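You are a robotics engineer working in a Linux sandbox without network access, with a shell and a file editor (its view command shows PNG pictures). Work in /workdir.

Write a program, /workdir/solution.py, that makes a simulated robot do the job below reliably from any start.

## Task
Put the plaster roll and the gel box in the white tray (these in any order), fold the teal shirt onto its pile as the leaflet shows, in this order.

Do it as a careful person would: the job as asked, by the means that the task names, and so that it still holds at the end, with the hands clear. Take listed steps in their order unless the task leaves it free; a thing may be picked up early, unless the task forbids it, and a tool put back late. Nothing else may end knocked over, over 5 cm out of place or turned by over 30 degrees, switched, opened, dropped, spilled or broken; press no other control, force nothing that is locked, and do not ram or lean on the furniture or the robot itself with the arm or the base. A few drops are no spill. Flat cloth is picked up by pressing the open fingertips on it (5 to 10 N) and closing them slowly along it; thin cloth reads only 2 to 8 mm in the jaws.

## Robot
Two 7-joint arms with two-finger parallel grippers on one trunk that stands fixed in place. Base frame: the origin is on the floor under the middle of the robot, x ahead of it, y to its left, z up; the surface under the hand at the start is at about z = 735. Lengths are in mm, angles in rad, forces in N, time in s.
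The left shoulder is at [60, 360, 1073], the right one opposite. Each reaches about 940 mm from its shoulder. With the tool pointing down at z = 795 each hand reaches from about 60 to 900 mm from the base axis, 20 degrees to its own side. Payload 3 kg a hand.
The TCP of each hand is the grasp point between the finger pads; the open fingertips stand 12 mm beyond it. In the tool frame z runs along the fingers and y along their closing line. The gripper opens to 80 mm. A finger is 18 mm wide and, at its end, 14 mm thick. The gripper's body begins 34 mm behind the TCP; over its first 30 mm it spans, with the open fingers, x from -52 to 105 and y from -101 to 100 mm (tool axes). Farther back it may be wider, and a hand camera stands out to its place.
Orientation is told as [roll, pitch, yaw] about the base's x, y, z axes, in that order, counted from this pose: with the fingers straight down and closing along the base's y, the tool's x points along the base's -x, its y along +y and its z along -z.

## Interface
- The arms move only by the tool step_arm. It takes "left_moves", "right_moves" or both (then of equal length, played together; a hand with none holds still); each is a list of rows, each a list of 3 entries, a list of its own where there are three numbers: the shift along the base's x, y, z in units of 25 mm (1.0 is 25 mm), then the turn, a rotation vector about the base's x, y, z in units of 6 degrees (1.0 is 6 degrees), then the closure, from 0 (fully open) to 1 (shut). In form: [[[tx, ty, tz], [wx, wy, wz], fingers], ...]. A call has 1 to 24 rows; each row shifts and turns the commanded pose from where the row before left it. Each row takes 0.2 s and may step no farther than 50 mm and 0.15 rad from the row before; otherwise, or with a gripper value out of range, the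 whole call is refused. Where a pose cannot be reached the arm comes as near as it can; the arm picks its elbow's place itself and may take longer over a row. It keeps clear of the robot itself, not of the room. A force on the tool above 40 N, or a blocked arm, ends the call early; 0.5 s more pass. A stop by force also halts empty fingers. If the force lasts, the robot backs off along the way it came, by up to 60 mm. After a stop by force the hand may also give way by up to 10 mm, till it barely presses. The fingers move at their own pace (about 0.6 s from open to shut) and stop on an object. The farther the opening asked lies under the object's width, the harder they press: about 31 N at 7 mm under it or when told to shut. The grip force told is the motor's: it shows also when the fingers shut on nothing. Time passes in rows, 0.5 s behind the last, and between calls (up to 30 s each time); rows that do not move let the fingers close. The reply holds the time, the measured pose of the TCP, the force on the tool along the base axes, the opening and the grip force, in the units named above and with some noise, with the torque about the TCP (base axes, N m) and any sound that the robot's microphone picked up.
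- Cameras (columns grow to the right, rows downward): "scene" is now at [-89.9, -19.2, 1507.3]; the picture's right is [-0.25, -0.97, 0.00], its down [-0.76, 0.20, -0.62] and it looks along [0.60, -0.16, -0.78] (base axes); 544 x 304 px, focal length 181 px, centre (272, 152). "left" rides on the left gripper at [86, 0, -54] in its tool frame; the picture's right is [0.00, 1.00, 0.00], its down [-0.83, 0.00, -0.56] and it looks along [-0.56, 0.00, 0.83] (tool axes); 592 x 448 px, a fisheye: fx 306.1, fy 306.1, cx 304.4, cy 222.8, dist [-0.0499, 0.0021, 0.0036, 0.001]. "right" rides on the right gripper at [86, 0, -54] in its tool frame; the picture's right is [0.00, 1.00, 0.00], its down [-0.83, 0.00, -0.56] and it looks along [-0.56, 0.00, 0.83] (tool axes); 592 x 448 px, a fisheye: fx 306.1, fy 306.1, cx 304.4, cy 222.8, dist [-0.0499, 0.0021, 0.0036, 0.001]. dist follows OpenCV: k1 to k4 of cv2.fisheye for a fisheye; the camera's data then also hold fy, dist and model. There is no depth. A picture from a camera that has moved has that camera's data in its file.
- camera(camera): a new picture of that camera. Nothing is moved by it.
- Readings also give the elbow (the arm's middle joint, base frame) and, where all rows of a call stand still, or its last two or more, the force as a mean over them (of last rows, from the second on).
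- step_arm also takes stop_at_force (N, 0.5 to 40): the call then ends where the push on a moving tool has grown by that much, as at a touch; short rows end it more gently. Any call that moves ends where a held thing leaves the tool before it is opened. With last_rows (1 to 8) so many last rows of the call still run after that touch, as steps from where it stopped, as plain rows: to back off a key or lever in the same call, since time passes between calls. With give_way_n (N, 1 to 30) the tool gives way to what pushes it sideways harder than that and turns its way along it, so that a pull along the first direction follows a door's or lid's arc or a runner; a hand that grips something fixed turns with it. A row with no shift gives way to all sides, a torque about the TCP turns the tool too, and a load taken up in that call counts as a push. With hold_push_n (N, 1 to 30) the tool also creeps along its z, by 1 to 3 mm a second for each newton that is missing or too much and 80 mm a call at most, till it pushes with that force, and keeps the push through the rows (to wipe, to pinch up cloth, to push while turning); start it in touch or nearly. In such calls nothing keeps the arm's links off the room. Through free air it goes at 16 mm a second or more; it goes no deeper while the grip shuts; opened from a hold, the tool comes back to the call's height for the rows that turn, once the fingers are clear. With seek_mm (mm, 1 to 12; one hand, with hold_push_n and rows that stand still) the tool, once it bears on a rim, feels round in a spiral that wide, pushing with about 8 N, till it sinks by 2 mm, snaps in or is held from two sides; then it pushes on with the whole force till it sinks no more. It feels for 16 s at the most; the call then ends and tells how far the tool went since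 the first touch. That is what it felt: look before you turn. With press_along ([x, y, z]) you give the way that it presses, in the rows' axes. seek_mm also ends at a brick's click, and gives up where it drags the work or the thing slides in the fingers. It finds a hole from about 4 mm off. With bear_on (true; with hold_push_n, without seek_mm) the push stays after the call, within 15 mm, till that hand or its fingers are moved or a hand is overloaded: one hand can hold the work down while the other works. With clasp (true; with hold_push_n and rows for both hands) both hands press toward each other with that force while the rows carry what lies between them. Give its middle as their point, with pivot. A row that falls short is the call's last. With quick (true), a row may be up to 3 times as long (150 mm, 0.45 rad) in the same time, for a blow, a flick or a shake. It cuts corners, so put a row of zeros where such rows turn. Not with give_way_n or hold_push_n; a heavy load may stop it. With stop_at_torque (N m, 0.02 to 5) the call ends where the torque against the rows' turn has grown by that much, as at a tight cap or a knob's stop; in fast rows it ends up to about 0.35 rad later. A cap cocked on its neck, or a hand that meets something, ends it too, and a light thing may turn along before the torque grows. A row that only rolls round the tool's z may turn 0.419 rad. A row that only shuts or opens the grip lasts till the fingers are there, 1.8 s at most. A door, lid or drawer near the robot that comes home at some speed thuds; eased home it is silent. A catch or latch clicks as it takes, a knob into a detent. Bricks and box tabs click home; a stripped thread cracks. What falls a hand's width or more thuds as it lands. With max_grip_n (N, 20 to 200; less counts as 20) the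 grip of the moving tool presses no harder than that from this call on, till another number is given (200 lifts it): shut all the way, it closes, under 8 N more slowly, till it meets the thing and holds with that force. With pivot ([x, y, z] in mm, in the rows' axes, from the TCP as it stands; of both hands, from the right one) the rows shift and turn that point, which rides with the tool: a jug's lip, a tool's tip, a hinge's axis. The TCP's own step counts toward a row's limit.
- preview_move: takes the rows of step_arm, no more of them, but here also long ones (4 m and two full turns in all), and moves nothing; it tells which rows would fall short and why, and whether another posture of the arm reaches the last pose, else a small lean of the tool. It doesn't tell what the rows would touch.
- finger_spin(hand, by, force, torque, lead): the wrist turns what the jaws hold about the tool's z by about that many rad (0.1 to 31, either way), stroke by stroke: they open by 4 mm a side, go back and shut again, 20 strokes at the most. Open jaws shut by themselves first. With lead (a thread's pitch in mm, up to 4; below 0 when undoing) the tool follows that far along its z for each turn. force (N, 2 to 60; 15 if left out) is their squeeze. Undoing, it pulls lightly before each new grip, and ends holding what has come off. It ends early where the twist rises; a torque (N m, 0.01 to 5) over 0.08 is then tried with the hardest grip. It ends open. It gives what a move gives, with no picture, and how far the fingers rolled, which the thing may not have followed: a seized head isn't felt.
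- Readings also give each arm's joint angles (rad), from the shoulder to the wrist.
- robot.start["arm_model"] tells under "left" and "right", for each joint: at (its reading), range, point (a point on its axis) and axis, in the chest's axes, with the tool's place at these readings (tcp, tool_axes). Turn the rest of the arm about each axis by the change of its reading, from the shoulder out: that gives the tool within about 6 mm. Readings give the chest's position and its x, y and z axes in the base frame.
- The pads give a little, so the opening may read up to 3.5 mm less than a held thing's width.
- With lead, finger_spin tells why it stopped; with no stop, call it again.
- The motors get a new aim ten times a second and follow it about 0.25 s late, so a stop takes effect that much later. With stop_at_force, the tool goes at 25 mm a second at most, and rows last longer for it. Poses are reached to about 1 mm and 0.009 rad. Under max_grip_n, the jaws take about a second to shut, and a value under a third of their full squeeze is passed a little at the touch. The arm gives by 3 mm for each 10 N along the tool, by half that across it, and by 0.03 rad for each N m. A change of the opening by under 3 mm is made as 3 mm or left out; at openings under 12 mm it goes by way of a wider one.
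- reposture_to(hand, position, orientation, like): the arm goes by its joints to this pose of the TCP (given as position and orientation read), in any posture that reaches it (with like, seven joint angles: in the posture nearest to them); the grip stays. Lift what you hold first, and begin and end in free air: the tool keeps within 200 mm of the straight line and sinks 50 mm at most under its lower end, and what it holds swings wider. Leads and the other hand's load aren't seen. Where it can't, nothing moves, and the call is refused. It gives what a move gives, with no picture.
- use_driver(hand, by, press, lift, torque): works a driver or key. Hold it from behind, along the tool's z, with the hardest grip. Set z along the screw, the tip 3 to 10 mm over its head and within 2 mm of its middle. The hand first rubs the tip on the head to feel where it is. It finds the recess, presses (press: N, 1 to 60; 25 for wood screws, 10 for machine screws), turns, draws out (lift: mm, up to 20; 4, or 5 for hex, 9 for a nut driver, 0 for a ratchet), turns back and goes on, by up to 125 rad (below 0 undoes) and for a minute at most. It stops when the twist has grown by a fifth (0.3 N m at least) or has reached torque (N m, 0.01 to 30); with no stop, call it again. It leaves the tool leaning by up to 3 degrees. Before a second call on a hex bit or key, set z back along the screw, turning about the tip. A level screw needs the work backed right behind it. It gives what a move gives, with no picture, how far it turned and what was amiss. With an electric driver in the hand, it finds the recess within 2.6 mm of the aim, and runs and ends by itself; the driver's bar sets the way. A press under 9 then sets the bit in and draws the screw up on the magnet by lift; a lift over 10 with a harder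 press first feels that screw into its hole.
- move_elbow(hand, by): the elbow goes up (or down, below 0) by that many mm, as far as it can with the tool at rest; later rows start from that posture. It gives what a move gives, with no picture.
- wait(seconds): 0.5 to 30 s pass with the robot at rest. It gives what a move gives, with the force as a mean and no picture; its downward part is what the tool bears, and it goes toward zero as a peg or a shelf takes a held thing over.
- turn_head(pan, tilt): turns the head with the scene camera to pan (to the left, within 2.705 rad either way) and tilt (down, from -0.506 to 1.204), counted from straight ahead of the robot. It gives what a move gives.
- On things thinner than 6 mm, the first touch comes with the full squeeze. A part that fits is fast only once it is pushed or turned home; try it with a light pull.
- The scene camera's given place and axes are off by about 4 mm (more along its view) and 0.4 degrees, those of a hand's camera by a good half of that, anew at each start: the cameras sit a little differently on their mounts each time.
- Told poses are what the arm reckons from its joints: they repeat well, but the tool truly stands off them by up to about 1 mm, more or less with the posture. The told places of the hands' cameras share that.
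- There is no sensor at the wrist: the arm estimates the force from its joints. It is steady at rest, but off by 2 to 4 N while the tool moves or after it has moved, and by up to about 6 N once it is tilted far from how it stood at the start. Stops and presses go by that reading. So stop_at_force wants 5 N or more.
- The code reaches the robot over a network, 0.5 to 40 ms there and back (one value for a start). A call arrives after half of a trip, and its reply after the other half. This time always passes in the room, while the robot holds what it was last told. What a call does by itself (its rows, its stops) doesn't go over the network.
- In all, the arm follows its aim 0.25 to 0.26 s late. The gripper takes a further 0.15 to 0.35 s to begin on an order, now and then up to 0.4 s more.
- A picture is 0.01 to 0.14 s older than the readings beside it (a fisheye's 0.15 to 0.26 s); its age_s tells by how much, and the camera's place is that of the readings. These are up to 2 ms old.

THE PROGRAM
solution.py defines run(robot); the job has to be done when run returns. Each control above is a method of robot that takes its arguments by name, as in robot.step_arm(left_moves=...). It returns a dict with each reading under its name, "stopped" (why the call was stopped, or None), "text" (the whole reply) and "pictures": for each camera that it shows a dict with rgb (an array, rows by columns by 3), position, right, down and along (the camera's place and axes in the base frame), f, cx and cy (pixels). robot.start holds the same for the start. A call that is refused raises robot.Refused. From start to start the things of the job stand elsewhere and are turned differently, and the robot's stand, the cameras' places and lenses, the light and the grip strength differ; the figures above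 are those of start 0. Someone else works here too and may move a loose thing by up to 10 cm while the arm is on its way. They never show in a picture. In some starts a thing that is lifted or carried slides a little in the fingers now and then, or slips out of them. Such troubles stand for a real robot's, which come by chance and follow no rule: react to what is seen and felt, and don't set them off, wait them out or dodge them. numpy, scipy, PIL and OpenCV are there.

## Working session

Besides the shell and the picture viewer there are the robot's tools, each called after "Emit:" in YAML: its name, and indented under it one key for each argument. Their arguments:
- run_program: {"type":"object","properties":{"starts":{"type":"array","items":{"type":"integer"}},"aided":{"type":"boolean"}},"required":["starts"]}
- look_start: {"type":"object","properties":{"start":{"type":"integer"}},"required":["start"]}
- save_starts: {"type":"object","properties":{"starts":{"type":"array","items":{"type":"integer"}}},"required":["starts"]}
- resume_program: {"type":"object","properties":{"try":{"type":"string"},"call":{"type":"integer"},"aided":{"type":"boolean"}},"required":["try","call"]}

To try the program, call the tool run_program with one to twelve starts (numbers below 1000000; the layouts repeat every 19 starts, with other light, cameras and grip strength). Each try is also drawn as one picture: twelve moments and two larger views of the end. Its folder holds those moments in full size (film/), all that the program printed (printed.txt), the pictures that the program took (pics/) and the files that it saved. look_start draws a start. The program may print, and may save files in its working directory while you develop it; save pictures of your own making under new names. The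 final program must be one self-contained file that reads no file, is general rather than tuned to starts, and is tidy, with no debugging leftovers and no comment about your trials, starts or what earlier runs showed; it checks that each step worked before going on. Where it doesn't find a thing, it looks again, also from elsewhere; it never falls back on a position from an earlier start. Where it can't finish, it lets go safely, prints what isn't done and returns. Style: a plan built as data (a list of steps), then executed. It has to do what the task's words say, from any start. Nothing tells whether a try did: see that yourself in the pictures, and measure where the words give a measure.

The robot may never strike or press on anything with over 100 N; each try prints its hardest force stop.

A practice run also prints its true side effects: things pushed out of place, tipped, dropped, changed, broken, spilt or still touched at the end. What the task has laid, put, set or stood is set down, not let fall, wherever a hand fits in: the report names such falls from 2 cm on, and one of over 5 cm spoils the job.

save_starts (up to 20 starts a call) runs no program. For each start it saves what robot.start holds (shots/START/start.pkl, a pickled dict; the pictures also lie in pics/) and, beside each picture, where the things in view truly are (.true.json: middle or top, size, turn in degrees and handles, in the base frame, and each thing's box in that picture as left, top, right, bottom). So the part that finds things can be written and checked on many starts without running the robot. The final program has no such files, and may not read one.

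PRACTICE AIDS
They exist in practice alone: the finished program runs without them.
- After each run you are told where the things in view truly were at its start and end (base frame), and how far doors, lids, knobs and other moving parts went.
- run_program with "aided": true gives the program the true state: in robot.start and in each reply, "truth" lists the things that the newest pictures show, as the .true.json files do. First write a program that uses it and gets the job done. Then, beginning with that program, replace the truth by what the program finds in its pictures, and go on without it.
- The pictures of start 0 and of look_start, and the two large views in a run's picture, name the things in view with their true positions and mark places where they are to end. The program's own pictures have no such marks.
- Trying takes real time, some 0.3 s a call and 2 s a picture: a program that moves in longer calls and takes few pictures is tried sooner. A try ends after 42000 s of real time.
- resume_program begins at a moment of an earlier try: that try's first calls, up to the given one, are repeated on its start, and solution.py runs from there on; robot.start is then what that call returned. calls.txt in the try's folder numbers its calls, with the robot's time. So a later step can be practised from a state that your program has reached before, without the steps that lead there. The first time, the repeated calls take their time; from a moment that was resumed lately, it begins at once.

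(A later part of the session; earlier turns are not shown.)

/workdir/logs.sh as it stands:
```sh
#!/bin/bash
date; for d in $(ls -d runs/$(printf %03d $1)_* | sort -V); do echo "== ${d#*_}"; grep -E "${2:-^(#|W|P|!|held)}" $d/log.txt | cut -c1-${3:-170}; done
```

Emit:
run_program:
  starts: [20,21,22,23,26,27,28,30,33,34,35,37]
  aided: true

```text
start 20: the program ran to its end; ended at 131 s after 59 calls; force stops 0; side effects: none; picture: runs/009_start20/film.png
truly, at the start (base frame, mm): plaster roll middle [553.0, -22.0, 747.0], turned -94.0 degrees; shirt tray top [586.0, 109.0, 739.0], turned -88.0 degrees; gel box middle [543.0, -94.0, 748.0], turned 16.0 degrees; teal shirt middle [661.0, -300.0, 737.0], its own corners (two of the hem, then the upper outer ends) [[429.0, -467.0, 737.0], [430.0, -134.0, 737.0], [776.0, -48.0, 738.0], [776.0, -553.0, 738.0]], the middle of its top edge [864.0, -300.0, 737.0], 100% lying open; white tray middle [586.0, 109.0, 750.0], turned -88.0 degrees; red tape gun middle [589.0, 304.0, 764.0], turned 10.0 degrees
truly, at the end (base frame, mm): plaster roll middle [626.0, 110.0, 751.0], turned -12.0 degrees; shirt tray top [586.0, 109.0, 739.0], turned -88.0 degrees; gel box middle [557.0, 108.0, 752.0], turned 92.0 degrees; teal shirt middle [522.0, -730.0, 793.0], its own corners (two of the hem, then the upper outer ends) [[612.0, -688.0, 778.0], [583.0, -738.0, 782.0], [557.0, -673.0, 799.0], [568.0, -798.0, 800.0]], the middle of its top edge [634.0, -720.0, 760.0], 25% lying open; folded teal shirt middle [512.0, -732.0, 766.0], turned -77.0 degrees; folded teal shirt middle [516.0, -733.0, 745.0], turned -80.0 degrees; red tape gun middle [589.0, 304.0, 764.0], turned 10.0 degrees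; brown carton right bottom flap middle [473.0, 510.0, 739.0], turned to -0.0 degrees (shut 90.0, open 0.0); brown carton back bottom flap middle [469.0, 540.0, 746.0], turned to 0.0 degrees (shut 90.0, open 0.0); brown carton right wall middle [555.0, 510.0, 739.0], turned to 2.0 degrees (shut 90.0, open 0.0); leaflet middle [867.0, -818.0, 868.0], turned -99.0 degrees; brown carton back wall middle [555.0, 540.0, 746.0], turned to 178.0 degrees (shut 90.0, open 0.0); white tray middle [586.0, 109.0, 750.0], turned -88.0 degrees; brown carton right top flap middle [638.0, 510.0, 739.0], turned to -0.0 degrees (shut 90.0, open 0.0); brown carton back top flap middle [641.0, 540.0, 746.0], turned to 0.0 degrees (shut 90.0, open 0.0)
truly, parts that move: brown carton right bottom flap turns from 90 (shut) to 0 (open) degrees: -0 at the start, -0 to -0 on the way, -0 at the end; brown carton back bottom flap turns from 90 (shut) to 0 (open) degrees: 0 at the start, 0 to 0 on the way, 0 at the end; brown carton right wall turns from 90 (shut) to 0 (open) degrees: 2 at the start, 2 to 2 on the way, 2 at the end; brown carton back wall turns from 90 (shut) to 0 (open) degrees: 178 at the start, 178 to 178 on the way, 178 at the end; brown carton right top flap turns from 90 (shut) to 0 (open) degrees: -0 at the start, -0 to -0 on the way, -0 at the end; brown carton back top flap turns from 90 (shut) to 0 (open) degrees: 0 at the start, 0 to 0 on the way, 0 at the end

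start 21: the program ran to its end; ended at 124 s after 59 calls; force stops 1, the hardest at 45 N; side effects: none; picture: runs/009_start21/film.png
truly, at the start (base frame, mm): plaster roll middle [379.0, 72.0, 747.0], turned -92.0 degrees; shirt tray top [488.0, 260.0, 739.0], turned -86.0 degrees; gel box middle [526.0, 75.0, 748.0], turned 27.0 degrees; teal shirt middle [611.0, -150.0, 737.0], its own corners (two of the hem, then the upper outer ends) [[379.0, -317.0, 737.0], [380.0, 16.0, 737.0], [726.0, 102.0, 738.0], [726.0, -403.0, 738.0]], the middle of its top edge [814.0, -150.0, 737.0], 100% lying open; white tray middle [488.0, 260.0, 750.0], turned -86.0 degrees; red tape gun middle [539.0, 454.0, 764.0], turned 10.0 degrees
truly, at the end (base frame, mm): plaster roll middle [528.0, 263.0, 751.0], turned -88.0 degrees; shirt tray top [488.0, 260.0, 739.0], turned -86.0 degrees; gel box middle [458.0, 258.0, 752.0], turned 94.0 degrees; teal shirt middle [518.0, -568.0, 796.0], its own corners (two of the hem, then the upper outer ends) [[615.0, -512.0, 778.0], [576.0, -631.0, 783.0], [564.0, -508.0, 795.0], [541.0, -628.0, 805.0]], the middle of its top edge [636.0, -595.0, 769.0], 25% lying open; folded teal shirt middle [515.0, -562.0, 766.0], turned -100.0 degrees; folded teal shirt middle [513.0, -575.0, 745.0], turned -103.0 degrees; white tray middle [488.0, 260.0, 750.0], turned -86.0 degrees; red tape gun middle [539.0, 454.0, 764.0], turned 10.0 degrees; leaflet middle [830.0, -647.0, 868.0], turned -103.0 degrees; brown carton right bottom flap middle [423.0, 660.0, 739.0], turned to -0.0 degrees (shut 90.0, open 0.0); brown carton right wall middle [505.0, 660.0, 739.0], turned to 2.0 degrees (shut 90.0, open 0.0)
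truly, parts that move: brown carton right bottom flap turns from 90 (shut) to 0 (open) degrees: -0 at the start, -0 to -0 on the way, -0 at the end; brown carton right wall turns from 90 (shut) to 0 (open) degrees: 2 at the start, 2 to 2 on the way, 2 at the end; brown carton right top flap turns from 90 (shut) to 0 (open) degrees: -0 at the start, -0 to -0 on the way, -0 at the end; brown carton back wall turns from 90 (shut) to 0 (open) degrees: 178 at the start, 178 to 178 on the way, 178 at the end; brown carton back top flap turns from 90 (shut) to 0 (open) degrees: 0 at the start, 0 to 0 on the way, 0 at the end; brown carton back bottom flap turns from 90 (shut) to 0 (open) degrees: 0 at the start, 0 to 0 on the way, 0 at the end

start 22: the program ran to its end; ended at 118 s after 59 calls; force stops 5, the hardest at 55 N; side effects: none; picture: runs/009_start22/film.png
truly, at the start (base frame, mm): plaster roll middle [546.0, 47.0, 747.0], turned -104.0 degrees; shirt tray top [555.0, 173.0, 739.0], turned -93.0 degrees; gel box middle [636.0, 40.0, 748.0], turned -162.0 degrees; teal shirt middle [711.0, -200.0, 737.0], its own corners (two of the hem, then the upper outer ends) [[479.0, -367.0, 737.0], [480.0, -34.0, 737.0], [826.0, 52.0, 738.0], [826.0, -453.0, 738.0]], the middle of its top edge [914.0, -200.0, 737.0], 100% lying open; white tray middle [555.0, 173.0, 750.0], turned -93.0 degrees; red tape gun middle [639.0, 404.0, 764.0], turned 10.0 degrees
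truly, at the end (base frame, mm): plaster roll middle [596.0, 172.0, 751.0], turned -88.0 degrees; shirt tray top [555.0, 173.0, 739.0], turned -93.0 degrees; gel box middle [526.0, 174.0, 752.0], turned -93.0 degrees; teal shirt middle [608.0, -555.0, 796.0], its own corners (two of the hem, then the upper outer ends) [[682.0, -468.0, 778.0], [715.0, -609.0, 788.0], [604.0, -475.0, 795.0], [727.0, -594.0, 779.0]], the middle of its top edge [681.0, -524.0, 778.0], 25% lying open; folded teal shirt middle [601.0, -562.0, 766.0], turned -89.0 degrees; folded teal shirt middle [601.0, -570.0, 745.0], turned -91.0 degrees; white tray middle [555.0, 173.0, 750.0], turned -93.0 degrees; red tape gun middle [639.0, 404.0, 764.0], turned 10.0 degrees; leaflet middle [936.0, -712.0, 868.0], turned -103.0 degrees; brown carton right bottom flap middle [523.0, 610.0, 739.0], turned to -0.0 degrees (shut 90.0, open 0.0); brown carton back bottom flap middle [519.0, 640.0, 746.0], turned to 0.0 degrees (shut 90.0, open 0.0); brown carton right wall middle [605.0, 610.0, 739.0], turned to 2.0 degrees (shut 90.0, open 0.0)
truly, parts that move: brown carton right bottom flap turns from 90 (shut) to 0 (open) degrees: -0 at the start, -0 to -0 on the way, -0 at the end; brown carton back bottom flap turns from 90 (shut) to 0 (open) degrees: 0 at the start, 0 to 0 on the way, 0 at the end; brown carton right wall turns from 90 (shut) to 0 (open) degrees: 2 at the start, 2 to 2 on the way, 2 at the end; brown carton right top flap turns from 90 (shut) to 0 (open) degrees: -0 at the start, -0 to -0 on the way, -0 at the end

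start 23: the program ran to its end; ended at 125 s after 59 calls; force stops 0; side effects: none; picture: runs/009_start23/film.png
truly, at the start (base frame, mm): plaster roll middle [493.0, 25.0, 747.0], turned -103.0 degrees; shirt tray top [590.0, 201.0, 739.0], turned -119.0 degrees; gel box middle [577.0, 31.0, 748.0], turned 0.0 degrees; teal shirt middle [661.0, -200.0, 737.0], its own corners (two of the hem, then the upper outer ends) [[430.0, -367.0, 737.0], [430.0, -34.0, 737.0], [776.0, 52.0, 738.0], [776.0, -452.0, 738.0]], the middle of its top edge [864.0, -200.0, 737.0], 100% lying open; white tray middle [590.0, 201.0, 750.0], turned -119.0 degrees; folded teal shirt middle [558.0, -556.0, 766.0], turned -88.0 degrees; folded teal shirt middle [558.0, -564.0, 745.0], turned -90.0 degrees; red tape gun middle [589.0, 404.0, 764.0], turned 10.0 degrees
truly, at the end (base frame, mm): plaster roll middle [625.0, 182.0, 751.0], turned -131.0 degrees; shirt tray top [590.0, 201.0, 739.0], turned -119.0 degrees; gel box middle [565.0, 217.0, 752.0], turned 61.0 degrees; teal shirt middle [504.0, -552.0, 796.0], its own corners (two of the hem, then the upper outer ends) [[599.0, -523.0, 798.0], [579.0, -554.0, 787.0], [520.0, -494.0, 800.0], [532.0, -588.0, 790.0]], the middle of its top edge [620.0, -558.0, 811.0], 21% lying open; folded teal shirt middle [514.0, -558.0, 766.0], turned -88.0 degrees; folded teal shirt middle [518.0, -566.0, 745.0], turned -90.0 degrees; red tape gun middle [589.0, 404.0, 764.0], turned 10.0 degrees; white tray middle [590.0, 201.0, 750.0], turned -119.0 degrees; leaflet middle [863.0, -701.0, 868.0], turned -106.0 degrees; brown carton right bottom flap middle [473.0, 610.0, 739.0], turned to -0.0 degrees (shut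 90.0, open 0.0); brown carton right wall middle [555.0, 610.0, 739.0], turned to 2.0 degrees (shut 90.0, open 0.0); brown carton back bottom flap middle [469.0, 640.0, 746.0], turned to 0.0 degrees (shut 90.0, open 0.0); brown carton back wall middle [555.0, 640.0, 746.0], turned to 178.0 degrees (shut 90.0, open 0.0)
truly, parts that move: brown carton right bottom flap turns from 90 (shut) to 0 (open) degrees: -0 at the start, -0 to -0 on the way, -0 at the end; brown carton right wall turns from 90 (shut) to 0 (open) degrees: 2 at the start, 2 to 2 on the way, 2 at the end; brown carton back bottom flap turns from 90 (shut) to 0 (open) degrees: 0 at the start, 0 to 0 on the way, 0 at the end; brown carton back wall turns from 90 (shut) to 0 (open) degrees: 178 at the start, 178 to 178 on the way, 178 at the end; brown carton right top flap turns from 90 (shut) to 0 (open) degrees: -0 at the start, -0 to -0 on the way, -0 at the end; brown carton back top flap turns from 90 (shut) to 0 (open) degrees: 0 at the start, 0 to 0 on the way, 0 at the end

start 26: the program ran to its end; ended at 118 s after 59 calls; force stops 1, the hardest at 52 N; side effects: none; picture: runs/009_start26/film.png
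truly, at the start (base frame, mm): plaster roll middle [386.0, 77.0, 747.0], turned -114.0 degrees; shirt tray top [515.0, 235.0, 739.0], turned -71.0 degrees; gel box middle [577.0, 102.0, 748.0], turned 10.0 degrees; teal shirt middle [611.0, -150.0, 737.0], its own corners (two of the hem, then the upper outer ends) [[379.0, -317.0, 737.0], [380.0, 16.0, 737.0], [726.0, 102.0, 738.0], [726.0, -403.0, 738.0]], the middle of its top edge [814.0, -150.0, 737.0], 100% lying open; white tray middle [515.0, 235.0, 750.0], turned -71.0 degrees; red tape gun middle [539.0, 454.0, 764.0], turned 10.0 degrees
truly, at the end (base frame, mm): plaster roll middle [552.0, 248.0, 751.0], turned -96.0 degrees; shirt tray top [515.0, 235.0, 739.0], turned -71.0 degrees; gel box middle [487.0, 227.0, 752.0], turned -71.0 degrees; teal shirt middle [519.0, -507.0, 794.0], its own corners (two of the hem, then the upper outer ends) [[587.0, -502.0, 781.0], [576.0, -540.0, 780.0], [564.0, -450.0, 791.0], [570.0, -571.0, 791.0]], the middle of its top edge [631.0, -527.0, 757.0], 25% lying open; folded teal shirt middle [509.0, -510.0, 766.0], turned -94.0 degrees; folded teal shirt middle [511.0, -522.0, 745.0], turned -97.0 degrees; white tray middle [515.0, 235.0, 750.0], turned -71.0 degrees; red tape gun middle [539.0, 454.0, 764.0], turned 10.0 degrees; leaflet middle [838.0, -652.0, 868.0], turned -100.0 degrees; brown carton right bottom flap middle [423.0, 660.0, 739.0], turned to -0.0 degrees (shut 90.0, open 0.0); brown carton right wall middle [505.0, 660.0, 739.0], turned to 2.0 degrees (shut 90.0, open 0.0)
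truly, parts that move: brown carton right bottom flap turns from 90 (shut) to 0 (open) degrees: -0 at the start, -0 to -0 on the way, -0 at the end; brown carton right wall turns from 90 (shut) to 0 (open) degrees: 2 at the start, 2 to 2 on the way, 2 at the end; brown carton right top flap turns from 90 (shut) to 0 (open) degrees: -0 at the start, -0 to -0 on the way, -0 at the end; brown carton back top flap turns from 90 (shut) to 0 (open) degrees: 0 at the start, 0 to 0 on the way, 0 at the end; brown carton back wall turns from 90 (shut) to 0 (open) degrees: 178 at the start, 178 to 178 on the way, 178 at the end

start 27: the program ran to its end; ended at 116 s after 61 calls; force stops 1, the hardest at 46 N; side effects: gel box was let fall 3 cm into its place; picture: runs/009_start27/film.png
truly, at the start (base frame, mm): plaster roll middle [389.0, -2.0, 747.0], turned -107.0 degrees; shirt tray top [466.0, 133.0, 739.0], turned -75.0 degrees; gel box middle [484.0, 6.0, 748.0], turned -7.0 degrees; teal shirt middle [611.0, -250.0, 737.0], its own corners (two of the hem, then the upper outer ends) [[379.0, -417.0, 737.0], [380.0, -84.0, 737.0], [726.0, 2.0, 738.0], [726.0, -503.0, 738.0]], the middle of its top edge [814.0, -250.0, 737.0], 100% lying open; white tray middle [466.0, 133.0, 750.0], turned -75.0 degrees; red tape gun middle [539.0, 354.0, 764.0], turned 10.0 degrees; folded teal shirt middle [500.0, -582.0, 766.0], turned -95.0 degrees; folded teal shirt middle [498.0, -595.0, 745.0], turned -97.0 degrees; brown carton right top flap middle [588.0, 560.0, 739.0], turned to -0.0 degrees (shut 90.0, open 0.0)
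truly, at the end (base frame, mm): plaster roll middle [505.0, 143.0, 751.0], turned -112.0 degrees; shirt tray top [466.0, 133.0, 739.0], turned -75.0 degrees; gel box middle [441.0, 123.0, 752.0], turned -75.0 degrees; teal shirt middle [485.0, -571.0, 796.0], its own corners (two of the hem, then the upper outer ends) [[566.0, -536.0, 785.0], [551.0, -585.0, 789.0], [523.0, -513.0, 812.0], [524.0, -632.0, 784.0]], the middle of its top edge [602.0, -564.0, 769.0], 24% lying open; folded teal shirt middle [482.0, -577.0, 766.0], turned -95.0 degrees; folded teal shirt middle [481.0, -591.0, 745.0], turned -98.0 degrees; red tape gun middle [539.0, 354.0, 764.0], turned 10.0 degrees; white tray middle [466.0, 133.0, 750.0], turned -75.0 degrees; brown carton right bottom flap middle [423.0, 560.0, 739.0], turned to -0.0 degrees (shut 90.0, open 0.0); brown carton right wall middle [505.0, 560.0, 739.0], turned to 2.0 degrees (shut 90.0, open 0.0); leaflet middle [793.0, -755.0, 868.0], turned -102.0 degrees; brown carton back bottom flap middle [419.0, 590.0, 746.0], turned to 0.0 degrees (shut 90.0, open 0.0); brown carton back wall middle [505.0, 590.0, 746.0], turned to 178.0 degrees (shut 90.0, open 0.0); brown carton right top flap middle [588.0, 560.0, 739.0], turned to -0.0 degrees (shut 90.0, open 0.0); brown carton back top flap middle [591.0, 590.0, 746.0], turned to 0.0 degrees (shut 90.0, open 0.0)
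truly, parts that move: brown carton right top flap turns from 90 (shut) to 0 (open) degrees: -0 at the start, -0 to -0 on the way, -0 at the end; brown carton right bottom flap turns from 90 (shut) to 0 (open) degrees: -0 at the start, -0 to -0 on the way, -0 at the end; brown carton right wall turns from 90 (shut) to 0 (open) degrees: 2 at the start, 2 to 2 on the way, 2 at the end; brown carton back bottom flap turns from 90 (shut) to 0 (open) degrees: 0 at the start, 0 to 0 on the way, 0 at the end; brown carton back wall turns from 90 (shut) to 0 (open) degrees: 178 at the start, 178 to 178 on the way, 178 at the end; brown carton back top flap turns from 90 (shut) to 0 (open) degrees: 0 at the start, 0 to 0 on the way, 0 at the end

start 28: the program ran to its end; ended at 125 s after 59 calls; force stops 1, the hardest at 40 N; side effects: none; picture: runs/009_start28/film.png
truly, at the start (base frame, mm): plaster roll middle [577.0, -14.0, 747.0], turned -118.0 degrees; shirt tray top [521.0, 130.0, 739.0], turned -94.0 degrees; gel box middle [621.0, -92.0, 748.0], turned 0.0 degrees; teal shirt middle [661.0, -300.0, 737.0], its own corners (two of the hem, then the upper outer ends) [[430.0, -467.0, 737.0], [430.0, -134.0, 737.0], [776.0, -48.0, 738.0], [776.0, -552.0, 738.0]], the middle of its top edge [864.0, -300.0, 737.0], 100% lying open; red tape gun middle [589.0, 304.0, 764.0], turned 10.0 degrees; white tray middle [521.0, 130.0, 750.0], turned -94.0 degrees; brown carton right top flap middle [637.0, 510.0, 739.0], turned to -0.0 degrees (shut 90.0, open 0.0); brown carton right wall middle [555.0, 510.0, 739.0], turned to 2.0 degrees (shut 90.0, open 0.0); folded teal shirt middle [550.0, -680.0, 766.0], turned -81.0 degrees; brown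 carton right bottom flap middle [473.0, 510.0, 739.0], turned to -0.0 degrees (shut 90.0, open 0.0); folded teal shirt middle [552.0, -683.0, 745.0], turned -84.0 degrees; brown carton back wall middle [555.0, 540.0, 746.0], turned to 178.0 degrees (shut 90.0, open 0.0); brown carton back top flap middle [641.0, 540.0, 746.0], turned to 0.0 degrees (shut 90.0, open 0.0)
truly, at the end (base frame, mm): plaster roll middle [560.0, 127.0, 751.0], turned -42.0 degrees; shirt tray top [521.0, 129.0, 739.0], turned -94.0 degrees; gel box middle [491.0, 133.0, 752.0], turned 86.0 degrees; teal shirt middle [543.0, -684.0, 793.0], its own corners (two of the hem, then the upper outer ends) [[618.0, -666.0, 784.0], [623.0, -715.0, 785.0], [582.0, -637.0, 802.0], [583.0, -742.0, 786.0]], the middle of its top edge [661.0, -674.0, 765.0], 26% lying open; folded teal shirt middle [541.0, -683.0, 766.0], turned -81.0 degrees; folded teal shirt middle [544.0, -685.0, 745.0], turned -84.0 degrees; red tape gun middle [589.0, 304.0, 764.0], turned 10.0 degrees; brown carton right bottom flap middle [473.0, 510.0, 739.0], turned to -0.0 degrees (shut 90.0, open 0.0); brown carton back bottom flap middle [469.0, 540.0, 746.0], turned to 0.0 degrees (shut 90.0, open 0.0); white tray middle [521.0, 129.0, 750.0], turned -94.0 degrees; brown carton right wall middle [555.0, 510.0, 739.0], turned to 2.0 degrees (shut 90.0, open 0.0); brown carton back wall middle [555.0, 540.0, 746.0], turned to 178.0 degrees (shut 90.0, open 0.0); brown carton right top flap middle [637.0, 510.0, 739.0], turned to -0.0 degrees (shut 90.0, open 0.0); leaflet middle [897.0, -804.0, 868.0], turned -104.0 degrees; brown carton back top flap middle [641.0, 540.0, 746.0], turned to 0.0 degrees (shut 90.0, open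 0.0)
truly, parts that move: brown carton right top flap turns from 90 (shut) to 0 (open) degrees: -0 at the start, -0 to -0 on the way, -0 at the end; brown carton right wall turns from 90 (shut) to 0 (open) degrees: 2 at the start, 2 to 2 on the way, 2 at the end; brown carton right bottom flap turns from 90 (shut) to 0 (open) degrees: -0 at the start, -0 to -0 on the way, -0 at the end; brown carton back wall turns from 90 (shut) to 0 (open) degrees: 178 at the start, 178 to 178 on the way, 178 at the end; brown carton back top flap turns from 90 (shut) to 0 (open) degrees: 0 at the start, 0 to 0 on the way, 0 at the end; brown carton back bottom flap turns from 90 (shut) to 0 (open) degrees: 0 at the start, 0 to 0 on the way, 0 at the end

start 30: the program ran to its end; ended at 126 s after 61 calls; force stops 1, the hardest at 42 N; side effects: none; picture: runs/009_start30/film.png
truly, at the start (base frame, mm): plaster roll middle [410.0, -15.0, 747.0], turned -83.0 degrees; shirt tray top [514.0, 152.0, 739.0], turned -101.0 degrees; gel box middle [495.0, -24.0, 748.0], turned -13.0 degrees; teal shirt middle [611.0, -250.0, 737.0], its own corners (two of the hem, then the upper outer ends) [[380.0, -417.0, 737.0], [380.0, -84.0, 737.0], [726.0, 2.0, 738.0], [726.0, -502.0, 738.0]], the middle of its top edge [814.0, -250.0, 737.0], 100% lying open; white tray middle [514.0, 152.0, 750.0], turned -101.0 degrees; red tape gun middle [539.0, 354.0, 764.0], turned 10.0 degrees; folded teal shirt middle [502.0, -600.0, 766.0], turned -95.0 degrees; folded teal shirt middle [500.0, -613.0, 745.0], turned -98.0 degrees
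truly, at the end (base frame, mm): plaster roll middle [554.0, 145.0, 751.0], turned -95.0 degrees; shirt tray top [514.0, 152.0, 739.0], turned -101.0 degrees; gel box middle [485.0, 160.0, 752.0], turned -101.0 degrees; teal shirt middle [473.0, -599.0, 792.0], its own corners (two of the hem, then the upper outer ends) [[570.0, -555.0, 782.0], [562.0, -606.0, 788.0], [487.0, -544.0, 791.0], [509.0, -674.0, 790.0]], the middle of its top edge [588.0, -606.0, 778.0], 25% lying open; folded teal shirt middle [487.0, -597.0, 766.0], turned -96.0 degrees; folded teal shirt middle [484.0, -611.0, 745.0], turned -99.0 degrees; red tape gun middle [539.0, 354.0, 764.0], turned 10.0 degrees; white tray middle [514.0, 152.0, 750.0], turned -101.0 degrees; brown carton right bottom flap middle [423.0, 560.0, 739.0], turned to -0.0 degrees (shut 90.0, open 0.0); brown carton right wall middle [505.0, 560.0, 739.0], turned to 2.0 degrees (shut 90.0, open 0.0); brown carton back bottom flap middle [419.0, 590.0, 746.0], turned to 0.0 degrees (shut 90.0, open 0.0); brown carton back wall middle [505.0, 590.0, 746.0], turned to 178.0 degrees (shut 90.0, open 0.0); brown carton right top flap middle [587.0, 560.0, 739.0], turned to -0.0 degrees (shut 90.0, open 0.0); brown carton back top flap middle [591.0, 590.0, 746.0], turned to 0.0 degrees (shut 90.0, open 0.0); leaflet middle [868.0, -745.0, 868.0], turned -104.0 degrees
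truly, parts that move: brown carton right bottom flap turns from 90 (shut) to 0 (open) degrees: -0 at the start, -0 to -0 on the way, -0 at the end; brown carton right wall turns from 90 (shut) to 0 (open) degrees: 2 at the start, 2 to 2 on the way, 2 at the end; brown carton back bottom flap turns from 90 (shut) to 0 (open) degrees: 0 at the start, 0 to 0 on the way, 0 at the end; brown carton back wall turns from 90 (shut) to 0 (open) degrees: 178 at the start, 178 to 178 on the way, 178 at the end; brown carton right top flap turns from 90 (shut) to 0 (open) degrees: -0 at the start, -0 to -0 on the way, -0 at the end; brown carton back top flap turns from 90 (shut) to 0 (open) degrees: 0 at the start, 0 to 0 on the way, 0 at the end

start 33: the program ran to its end; ended at 112 s after 59 calls; force stops 1, the hardest at 40 N; side effects: gel box was let fall 4 cm into its place; picture: runs/009_start33/film.png
truly, at the start (base frame, mm): plaster roll middle [474.0, 72.0, 747.0], turned -81.0 degrees; shirt tray top [588.0, 247.0, 739.0], turned -69.0 degrees; gel box middle [619.0, 104.0, 748.0], turned -4.0 degrees; teal shirt middle [611.0, -150.0, 737.0], its own corners (two of the hem, then the upper outer ends) [[379.0, -317.0, 737.0], [380.0, 16.0, 737.0], [726.0, 102.0, 738.0], [726.0, -403.0, 738.0]], the middle of its top edge [814.0, -150.0, 737.0], 100% lying open; white tray middle [588.0, 247.0, 750.0], turned -69.0 degrees; red tape gun middle [539.0, 454.0, 764.0], turned 10.0 degrees; folded teal shirt middle [512.0, -554.0, 766.0], turned -96.0 degrees
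truly, at the end (base frame, mm): plaster roll middle [625.0, 275.0, 751.0], turned -93.0 degrees; shirt tray top [587.0, 269.0, 739.0], turned -83.0 degrees; gel box middle [608.0, 127.0, 748.0], turned -14.0 degrees; teal shirt middle [499.0, -548.0, 796.0], its own corners (two of the hem, then the upper outer ends) [[579.0, -553.0, 787.0], [570.0, -563.0, 781.0], [554.0, -500.0, 810.0], [513.0, -613.0, 791.0]], the middle of its top edge [613.0, -575.0, 777.0], 22% lying open; folded teal shirt middle [501.0, -553.0, 766.0], turned -96.0 degrees; folded teal shirt middle [498.0, -566.0, 745.0], turned -98.0 degrees; red tape gun middle [539.0, 454.0, 764.0], turned 10.0 degrees; white tray middle [587.0, 269.0, 750.0], turned -83.0 degrees; leaflet middle [839.0, -690.0, 868.0], turned -111.0 degrees; brown carton right bottom flap middle [423.0, 660.0, 739.0], turned to -0.0 degrees (shut 90.0, open 0.0); brown carton right wall middle [505.0, 660.0, 739.0], turned to 2.0 degrees (shut 90.0, open 0.0)
truly, parts that move: brown carton right bottom flap turns from 90 (shut) to 0 (open) degrees: -0 at the start, -0 to -0 on the way, -0 at the end; brown carton right wall turns from 90 (shut) to 0 (open) degrees: 2 at the start, 2 to 2 on the way, 2 at the end; brown carton right top flap turns from 90 (shut) to 0 (open) degrees: -0 at the start, -0 to -0 on the way, -0 at the end; brown carton back top flap turns from 90 (shut) to 0 (open) degrees: 0 at the start, 0 to 0 on the way, 0 at the end; brown carton back wall turns from 90 (shut) to 0 (open) degrees: 178 at the start, 178 to 178 on the way, 178 at the end

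start 34: the program ran to its end; ended at 119 s after 61 calls; force stops 1, the hardest at 40 N; side effects: none; picture: runs/009_start34/film.png
truly, at the start (base frame, mm): plaster roll middle [438.0, 90.0, 747.0], turned -83.0 degrees; shirt tray top [568.0, 236.0, 739.0], turned -85.0 degrees; gel box middle [533.0, 114.0, 748.0], turned -19.0 degrees; teal shirt middle [661.0, -150.0, 737.0], its own corners (two of the hem, then the upper outer ends) [[429.0, -317.0, 737.0], [430.0, 16.0, 737.0], [776.0, 102.0, 738.0], [776.0, -403.0, 738.0]], the middle of its top edge [864.0, -150.0, 737.0], 100% lying open; red tape gun middle [589.0, 454.0, 764.0], turned 10.0 degrees; white tray middle [568.0, 236.0, 750.0], turned -85.0 degrees; folded teal shirt middle [563.0, -511.0, 766.0], turned -98.0 degrees; folded teal shirt middle [560.0, -525.0, 745.0], turned -101.0 degrees
truly, at the end (base frame, mm): plaster roll middle [607.0, 239.0, 751.0], turned -99.0 degrees; shirt tray top [568.0, 236.0, 739.0], turned -85.0 degrees; gel box middle [538.0, 233.0, 752.0], turned -85.0 degrees; teal shirt middle [541.0, -503.0, 795.0], its own corners (two of the hem, then the upper outer ends) [[630.0, -474.0, 787.0], [627.0, -513.0, 789.0], [561.0, -453.0, 797.0], [569.0, -580.0, 784.0]], the middle of its top edge [649.0, -513.0, 787.0], 23% lying open; folded teal shirt middle [553.0, -509.0, 766.0], turned -98.0 degrees; folded teal shirt middle [550.0, -522.0, 745.0], turned -101.0 degrees; white tray middle [568.0, 236.0, 750.0], turned -85.0 degrees; red tape gun middle [589.0, 454.0, 764.0], turned 10.0 degrees; leaflet middle [856.0, -708.0, 868.0], turned -102.0 degrees; brown carton right bottom flap middle [473.0, 660.0, 739.0], turned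 to -0.0 degrees (shut 90.0, open 0.0)
truly, parts that move: brown carton right bottom flap turns from 90 (shut) to 0 (open) degrees: -0 at the start, -0 to -0 on the way, -0 at the end; brown carton right top flap turns from 90 (shut) to 0 (open) degrees: -0 at the start, -0 to -0 on the way, -0 at the end; brown carton right wall turns from 90 (shut) to 0 (open) degrees: 2 at the start, 2 to 2 on the way, 2 at the end

start 35: the program ran to its end; ended at 121 s after 59 calls; force stops 1, the hardest at 40 N; side effects: none; picture: runs/009_start35/film.png
truly, at the start (base frame, mm): plaster roll middle [383.0, -94.0, 747.0], turned -111.0 degrees; shirt tray top [539.0, 89.0, 739.0], turned -102.0 degrees; gel box middle [485.0, -40.0, 748.0], turned 19.0 degrees; teal shirt middle [611.0, -300.0, 737.0], its own corners (two of the hem, then the upper outer ends) [[379.0, -467.0, 737.0], [380.0, -134.0, 737.0], [726.0, -48.0, 738.0], [726.0, -553.0, 738.0]], the middle of its top edge [814.0, -300.0, 737.0], 100% lying open; white tray middle [539.0, 89.0, 750.0], turned -102.0 degrees; red tape gun middle [539.0, 304.0, 764.0], turned 10.0 degrees
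truly, at the end (base frame, mm): plaster roll middle [579.0, 80.0, 751.0], turned -163.0 degrees; shirt tray top [539.0, 89.0, 739.0], turned -102.0 degrees; gel box middle [511.0, 96.0, 752.0], turned 78.0 degrees; teal shirt middle [502.0, -661.0, 795.0], its own corners (two of the hem, then the upper outer ends) [[620.0, -643.0, 777.0], [555.0, -713.0, 788.0], [553.0, -608.0, 802.0], [541.0, -720.0, 803.0]], the middle of its top edge [610.0, -693.0, 769.0], 24% lying open; folded teal shirt middle [496.0, -665.0, 766.0], turned -104.0 degrees; folded teal shirt middle [492.0, -674.0, 745.0], turned -106.0 degrees; red tape gun middle [539.0, 304.0, 764.0], turned 10.0 degrees; brown carton right bottom flap middle [423.0, 510.0, 739.0], turned to -0.0 degrees (shut 90.0, open 0.0); brown carton right wall middle [505.0, 510.0, 739.0], turned to 2.0 degrees (shut 90.0, open 0.0); brown carton back bottom flap middle [419.0, 540.0, 746.0], turned to 0.0 degrees (shut 90.0, open 0.0); brown carton back wall middle [505.0, 540.0, 746.0], turned to 178.0 degrees (shut 90.0, open 0.0); brown carton right top flap middle [588.0, 510.0, 739.0], turned to -0.0 degrees (shut 90.0, open 0.0); brown carton back top flap middle [591.0, 540.0, 746.0], turned to 0.0 degrees (shut 90.0, open 0.0); white tray middle [539.0, 89.0, 750.0], turned -102.0 degrees; leaflet middle [835.0, -848.0, 868.0], turned -96.0 degrees
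truly, parts that move: brown carton right bottom flap turns from 90 (shut) to 0 (open) degrees: -0 at the start, -0 to -0 on the way, -0 at the end; brown carton right wall turns from 90 (shut) to 0 (open) degrees: 2 at the start, 2 to 2 on the way, 2 at the end; brown carton back bottom flap turns from 90 (shut) to 0 (open) degrees: 0 at the start, 0 to 0 on the way, 0 at the end; brown carton back wall turns from 90 (shut) to 0 (open) degrees: 178 at the start, 178 to 178 on the way, 178 at the end; brown carton right top flap turns from 90 (shut) to 0 (open) degrees: -0 at the start, -0 to -0 on the way, -0 at the end; brown carton back top flap turns from 90 (shut) to 0 (open) degrees: 0 at the start, 0 to 0 on the way, 0 at the end

start 37: the program ran to its end; ended at 109 s after 59 calls; force stops 7, the hardest at 57 N; side effects: none; picture: runs/009_start37/film.png
truly, at the start (base frame, mm): plaster roll middle [550.0, 55.0, 747.0], turned -92.0 degrees; shirt tray top [594.0, 188.0, 739.0], turned -63.0 degrees; gel box middle [648.0, 34.0, 748.0], turned 1.0 degrees; teal shirt middle [711.0, -200.0, 737.0], its own corners (two of the hem, then the upper outer ends) [[479.0, -367.0, 737.0], [480.0, -34.0, 737.0], [826.0, 52.0, 738.0], [826.0, -453.0, 738.0]], the middle of its top edge [914.0, -200.0, 737.0], 100% lying open; white tray middle [594.0, 188.0, 750.0], turned -63.0 degrees; red tape gun middle [639.0, 404.0, 764.0], turned 10.0 degrees; folded teal shirt middle [620.0, -598.0, 766.0], turned -98.0 degrees; folded teal shirt middle [617.0, -612.0, 745.0], turned -100.0 degrees; brown carton right bottom flap middle [523.0, 610.0, 739.0], turned to -0.0 degrees (shut 90.0, open 0.0); brown carton right wall middle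 [605.0, 610.0, 739.0], turned to 2.0 degrees (shut 90.0, open 0.0)
truly, at the end (base frame, mm): plaster roll middle [631.0, 206.0, 751.0], turned -45.0 degrees; shirt tray top [594.0, 192.0, 739.0], turned -65.0 degrees; gel box middle [567.0, 176.0, 752.0], turned -63.0 degrees; teal shirt middle [613.0, -599.0, 794.0], its own corners (two of the hem, then the upper outer ends) [[721.0, -525.0, 764.0], [705.0, -653.0, 786.0], [606.0, -512.0, 788.0], [725.0, -671.0, 780.0]], the middle of its top edge [698.0, -581.0, 782.0], 26% lying open; folded teal shirt middle [609.0, -598.0, 766.0], turned -98.0 degrees; folded teal shirt middle [606.0, -612.0, 745.0], turned -101.0 degrees; white tray middle [594.0, 192.0, 750.0], turned -65.0 degrees; red tape gun middle [639.0, 404.0, 764.0], turned 10.0 degrees; leaflet middle [929.0, -742.0, 868.0], turned -107.0 degrees; brown carton right bottom flap middle [523.0, 610.0, 739.0], turned to -0.0 degrees (shut 90.0, open 0.0); brown carton back bottom flap middle [519.0, 640.0, 746.0], turned to 0.0 degrees (shut 90.0, open 0.0); brown carton right wall middle [605.0, 610.0, 739.0], turned to 2.0 degrees (shut 90.0, open 0.0)
truly, parts that move: brown carton right bottom flap turns from 90 (shut) to 0 (open) degrees: -0 at the start, -0 to -0 on the way, -0 at the end; brown carton right wall turns from 90 (shut) to 0 (open) degrees: 2 at the start, 2 to 2 on the way, 2 at the end; brown carton back bottom flap turns from 90 (shut) to 0 (open) degrees: 0 at the start, 0 to 0 on the way, 0 at the end; brown carton right top flap turns from 90 (shut) to 0 (open) degrees: -0 at the start, -0 to -0 on the way, -0 at the end; brown carton back wall turns from 90 (shut) to 0 (open) degrees: 178 at the start, 178 to 178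 on the way, 178 at the end; brown carton back top flap turns from 90 (shut) to 0 (open) degrees: 0 at the start, 0 to 0 on the way, 0 at the end
```

```bash
cd /workdir && ./logs.sh 9 '^(W|!|held)' 150 | tr '\n' ' ' | sed 's/== /\n/g'; grep -E '^  m' runs/009_start20/log.txt | awk '{print $2":"$NF}' | tr '\n' ' '; python3 osheet.py 9 'o3.png' 6 0.62 100 20 460 560; cp v/a.png v/b.png;  python3 osheet.py 9 'o4.png,o5.png' 8 0.62
```

```text
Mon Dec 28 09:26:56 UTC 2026 
start20 held 45.5 held 31.1 W 3.8 3.5 ! stopped 47.6 stopped in row 5 (left hand): the arm was blocked (arm near the other arm); the commanded pose is now the measured one W 5.2 4.2 W 4.2 3.5 W 6.6 
start21 held 44.4 held 31.2 W 3.8 3.6 W 0.0 3.8 W 4.6 2.4 W 8.4 ! stopped 120.3 stopped in row 2 (right hand): the force on the tool passed its limit at 45 N (the readings are from after the stop); the commanded po 
start22 held 44.8 held 31.4 W 3.3 4.1 ! 41.1 left hand out of reach row 4 (row 4: the arm would meet the other arm; short by 4.0 mm and 0.0 rad) ! stopped 44.0 stopped in row 6 (right hand): the force on the tool passed its limit at 40 N (the readings are from after the stop); the commanded pos ! stopped 45.3 stopped in row 3 (left hand): the force on the tool passed its limit at 52 N (the readings are from after the stop) (hand on the other  ! 45.3 left hand out of reach row 3 (row 3: the arm would meet the other arm; short by 14.0 mm and 0.017 rad) ! stopped 46.3 stopped in row 3 (left hand): the force on the tool passed its limit at 54 N (the readings are from after the stop) (hand on the other  ! 46.3 left hand out of reach row 3 (row 3: the arm would meet the other arm; short by 12.0 mm and 0.0 rad) W 48.5 24.8 ! stopped 47.2 stopped in row 2 (left hand): the force on the tool passed its limit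 at 55 N (the readings are from after the stop) (hand on the other  ! stopped 48.4 stopped in row 4 (left hand): the force on the tool passed its limit at 52 N (the readings are from after the stop) (hand on the other  W 5.5 4.4 W 4.4 
start23 held 45.6 held 31.6 W 3.5 4.7 W 3.1 3.1 W 5.9 5.1 W 8.2 
start26 held 45.2 held 31.6 W 3.1 3.5 W 3.5 3.5 W 5.1 5.9 W 6.2 ! stopped 113.7 stopped in row 2 (right hand): the force on the tool passed its limit at 52 N (the readings are from after the stop); the commanded po 
start27 held 45.3 held 31.5 W 3.9 3.6 W 3.9 3.3 W 6.9 7.5 W 7.2 ! stopped 112.5 stopped in row 2 (right hand): the force on the tool passed its limit at 46 N (the readings are from after the stop); the commanded po 
start28 held 45.2 held 34.4 W 4.0 3.6 W 3.4 3.2 W 4.0 4.2 W 8.0 ! stopped 121.7 stopped in row 2 (right hand): the force on the tool passed its limit at 40 N (the readings are from after the stop); the commanded po 
start30 held 45.1 held 31.5 W 3.6 4.0 W 4.2 3.8 W 3.6 3.4 W 10.3 ! stopped 122.2 stopped in row 2 (right hand): the force on the tool passed its limit at 42 N (the readings are from after the stop); the commanded po 
start33 held 45.8 held 31.2 ! stopped 16.3 stopped in row 5 (left hand): the held thing left the tool; the commanded pose is now the measured one W 3.2 4.0 W 4.0 4.0 W 6.2 6.2 W 7.4 ! stopped 109.3 stopped in row 2 (right hand): the force on the tool passed its limit at 40 N (the readings are from after the stop); the commanded po 
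start34 held 46.1 held 31.2 W 3.8 4.6 W 3.6 4.3 W 6.5 5.3 W 9.4 ! stopped 115.7 stopped in row 2 (right hand): the force on the tool passed its limit at 40 N (the readings are from after the stop); the commanded po 
start35 held 44.3 held 31.6 W 3.5 4.3 W 3.8 3.2 W 4.9 6.2 W 4.6 ! stopped 117.7 stopped in row 2 (right hand): the force on the tool passed its limit at 40 N (the readings are from after the stop); the commanded po 
start37 ! stopped 6.3 stopped in row 10 (left hand): the force on the tool passed its limit at 40 N (the readings are from after the stop); the commanded pose held 45.4 held 31.3 W 3.2 3.6 ! 43.0 left hand out of reach row 4 (row 4: the arm would meet the other arm; short by 4.0 mm and 0.0 rad) ! stopped 45.9 stopped in row 6 (left hand): the force on the tool passed its limit at 40 N (the readings are from after the stop) (hand on the other  ! stopped 47.1 stopped in row 3 (left hand): the force on the tool passed its limit at 40 N (the readings are from after the stop) (hand on the other  ! 47.1 left hand out of reach row 3 (row 3: the arm would meet the other arm; short by 19.0 mm and 0.017 rad) ! stopped 48.1 stopped in row 3 (left hand): the force on the tool passed its limit at 46 N (the readings are from after the stop) (hand on the other  ! 48.1 left hand out of reach row 3 (row 3: the arm would meet the other arm; short by 17.0 mm and 0.017 rad) W 34.6 22.0 ! stopped 49.0 stopped in row 2 (left hand): the force on the tool passed its limit at 41 N (the readings are from after the stop) (hand on the other  ! stopped 50.3 stopped in row 4 (left hand): the force on the tool passed its limit at 57 N (the readings are from after the stop) (hand on the other  W 5.0 4.0 W 7.6 ! stopped 105.5 stopped in row 2 (right hand): the force on the tool passed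 its limit at 40 N (the readings are from after the stop); the commanded po 1.5:2 3.5:7 7.0:17 8.4:22 11.4:31 12.7:33 14.8:42 16.6:51 19.6:63 21.1:67 24.4:74 26.6:80 29.8:90 32.3:118 40.2:425 44.6:643 47.6:720 48.7:740 52.6:748 56.9:759 59.0:782 62.5:889 65.8:1014 67.9:1085 69.2:1095 72.1:1103 73.3:1107 74.9:1113 78.5:1123 79.9:1137 83.5:1263 88.5:1454 95.2:1796 96.5:1810 99.8:1818 103.1:1827 104.9:1875 108.9:2070 111.6:2183 116.8:2354 120.7:2517 127.6:2694 131.4:2707 
```

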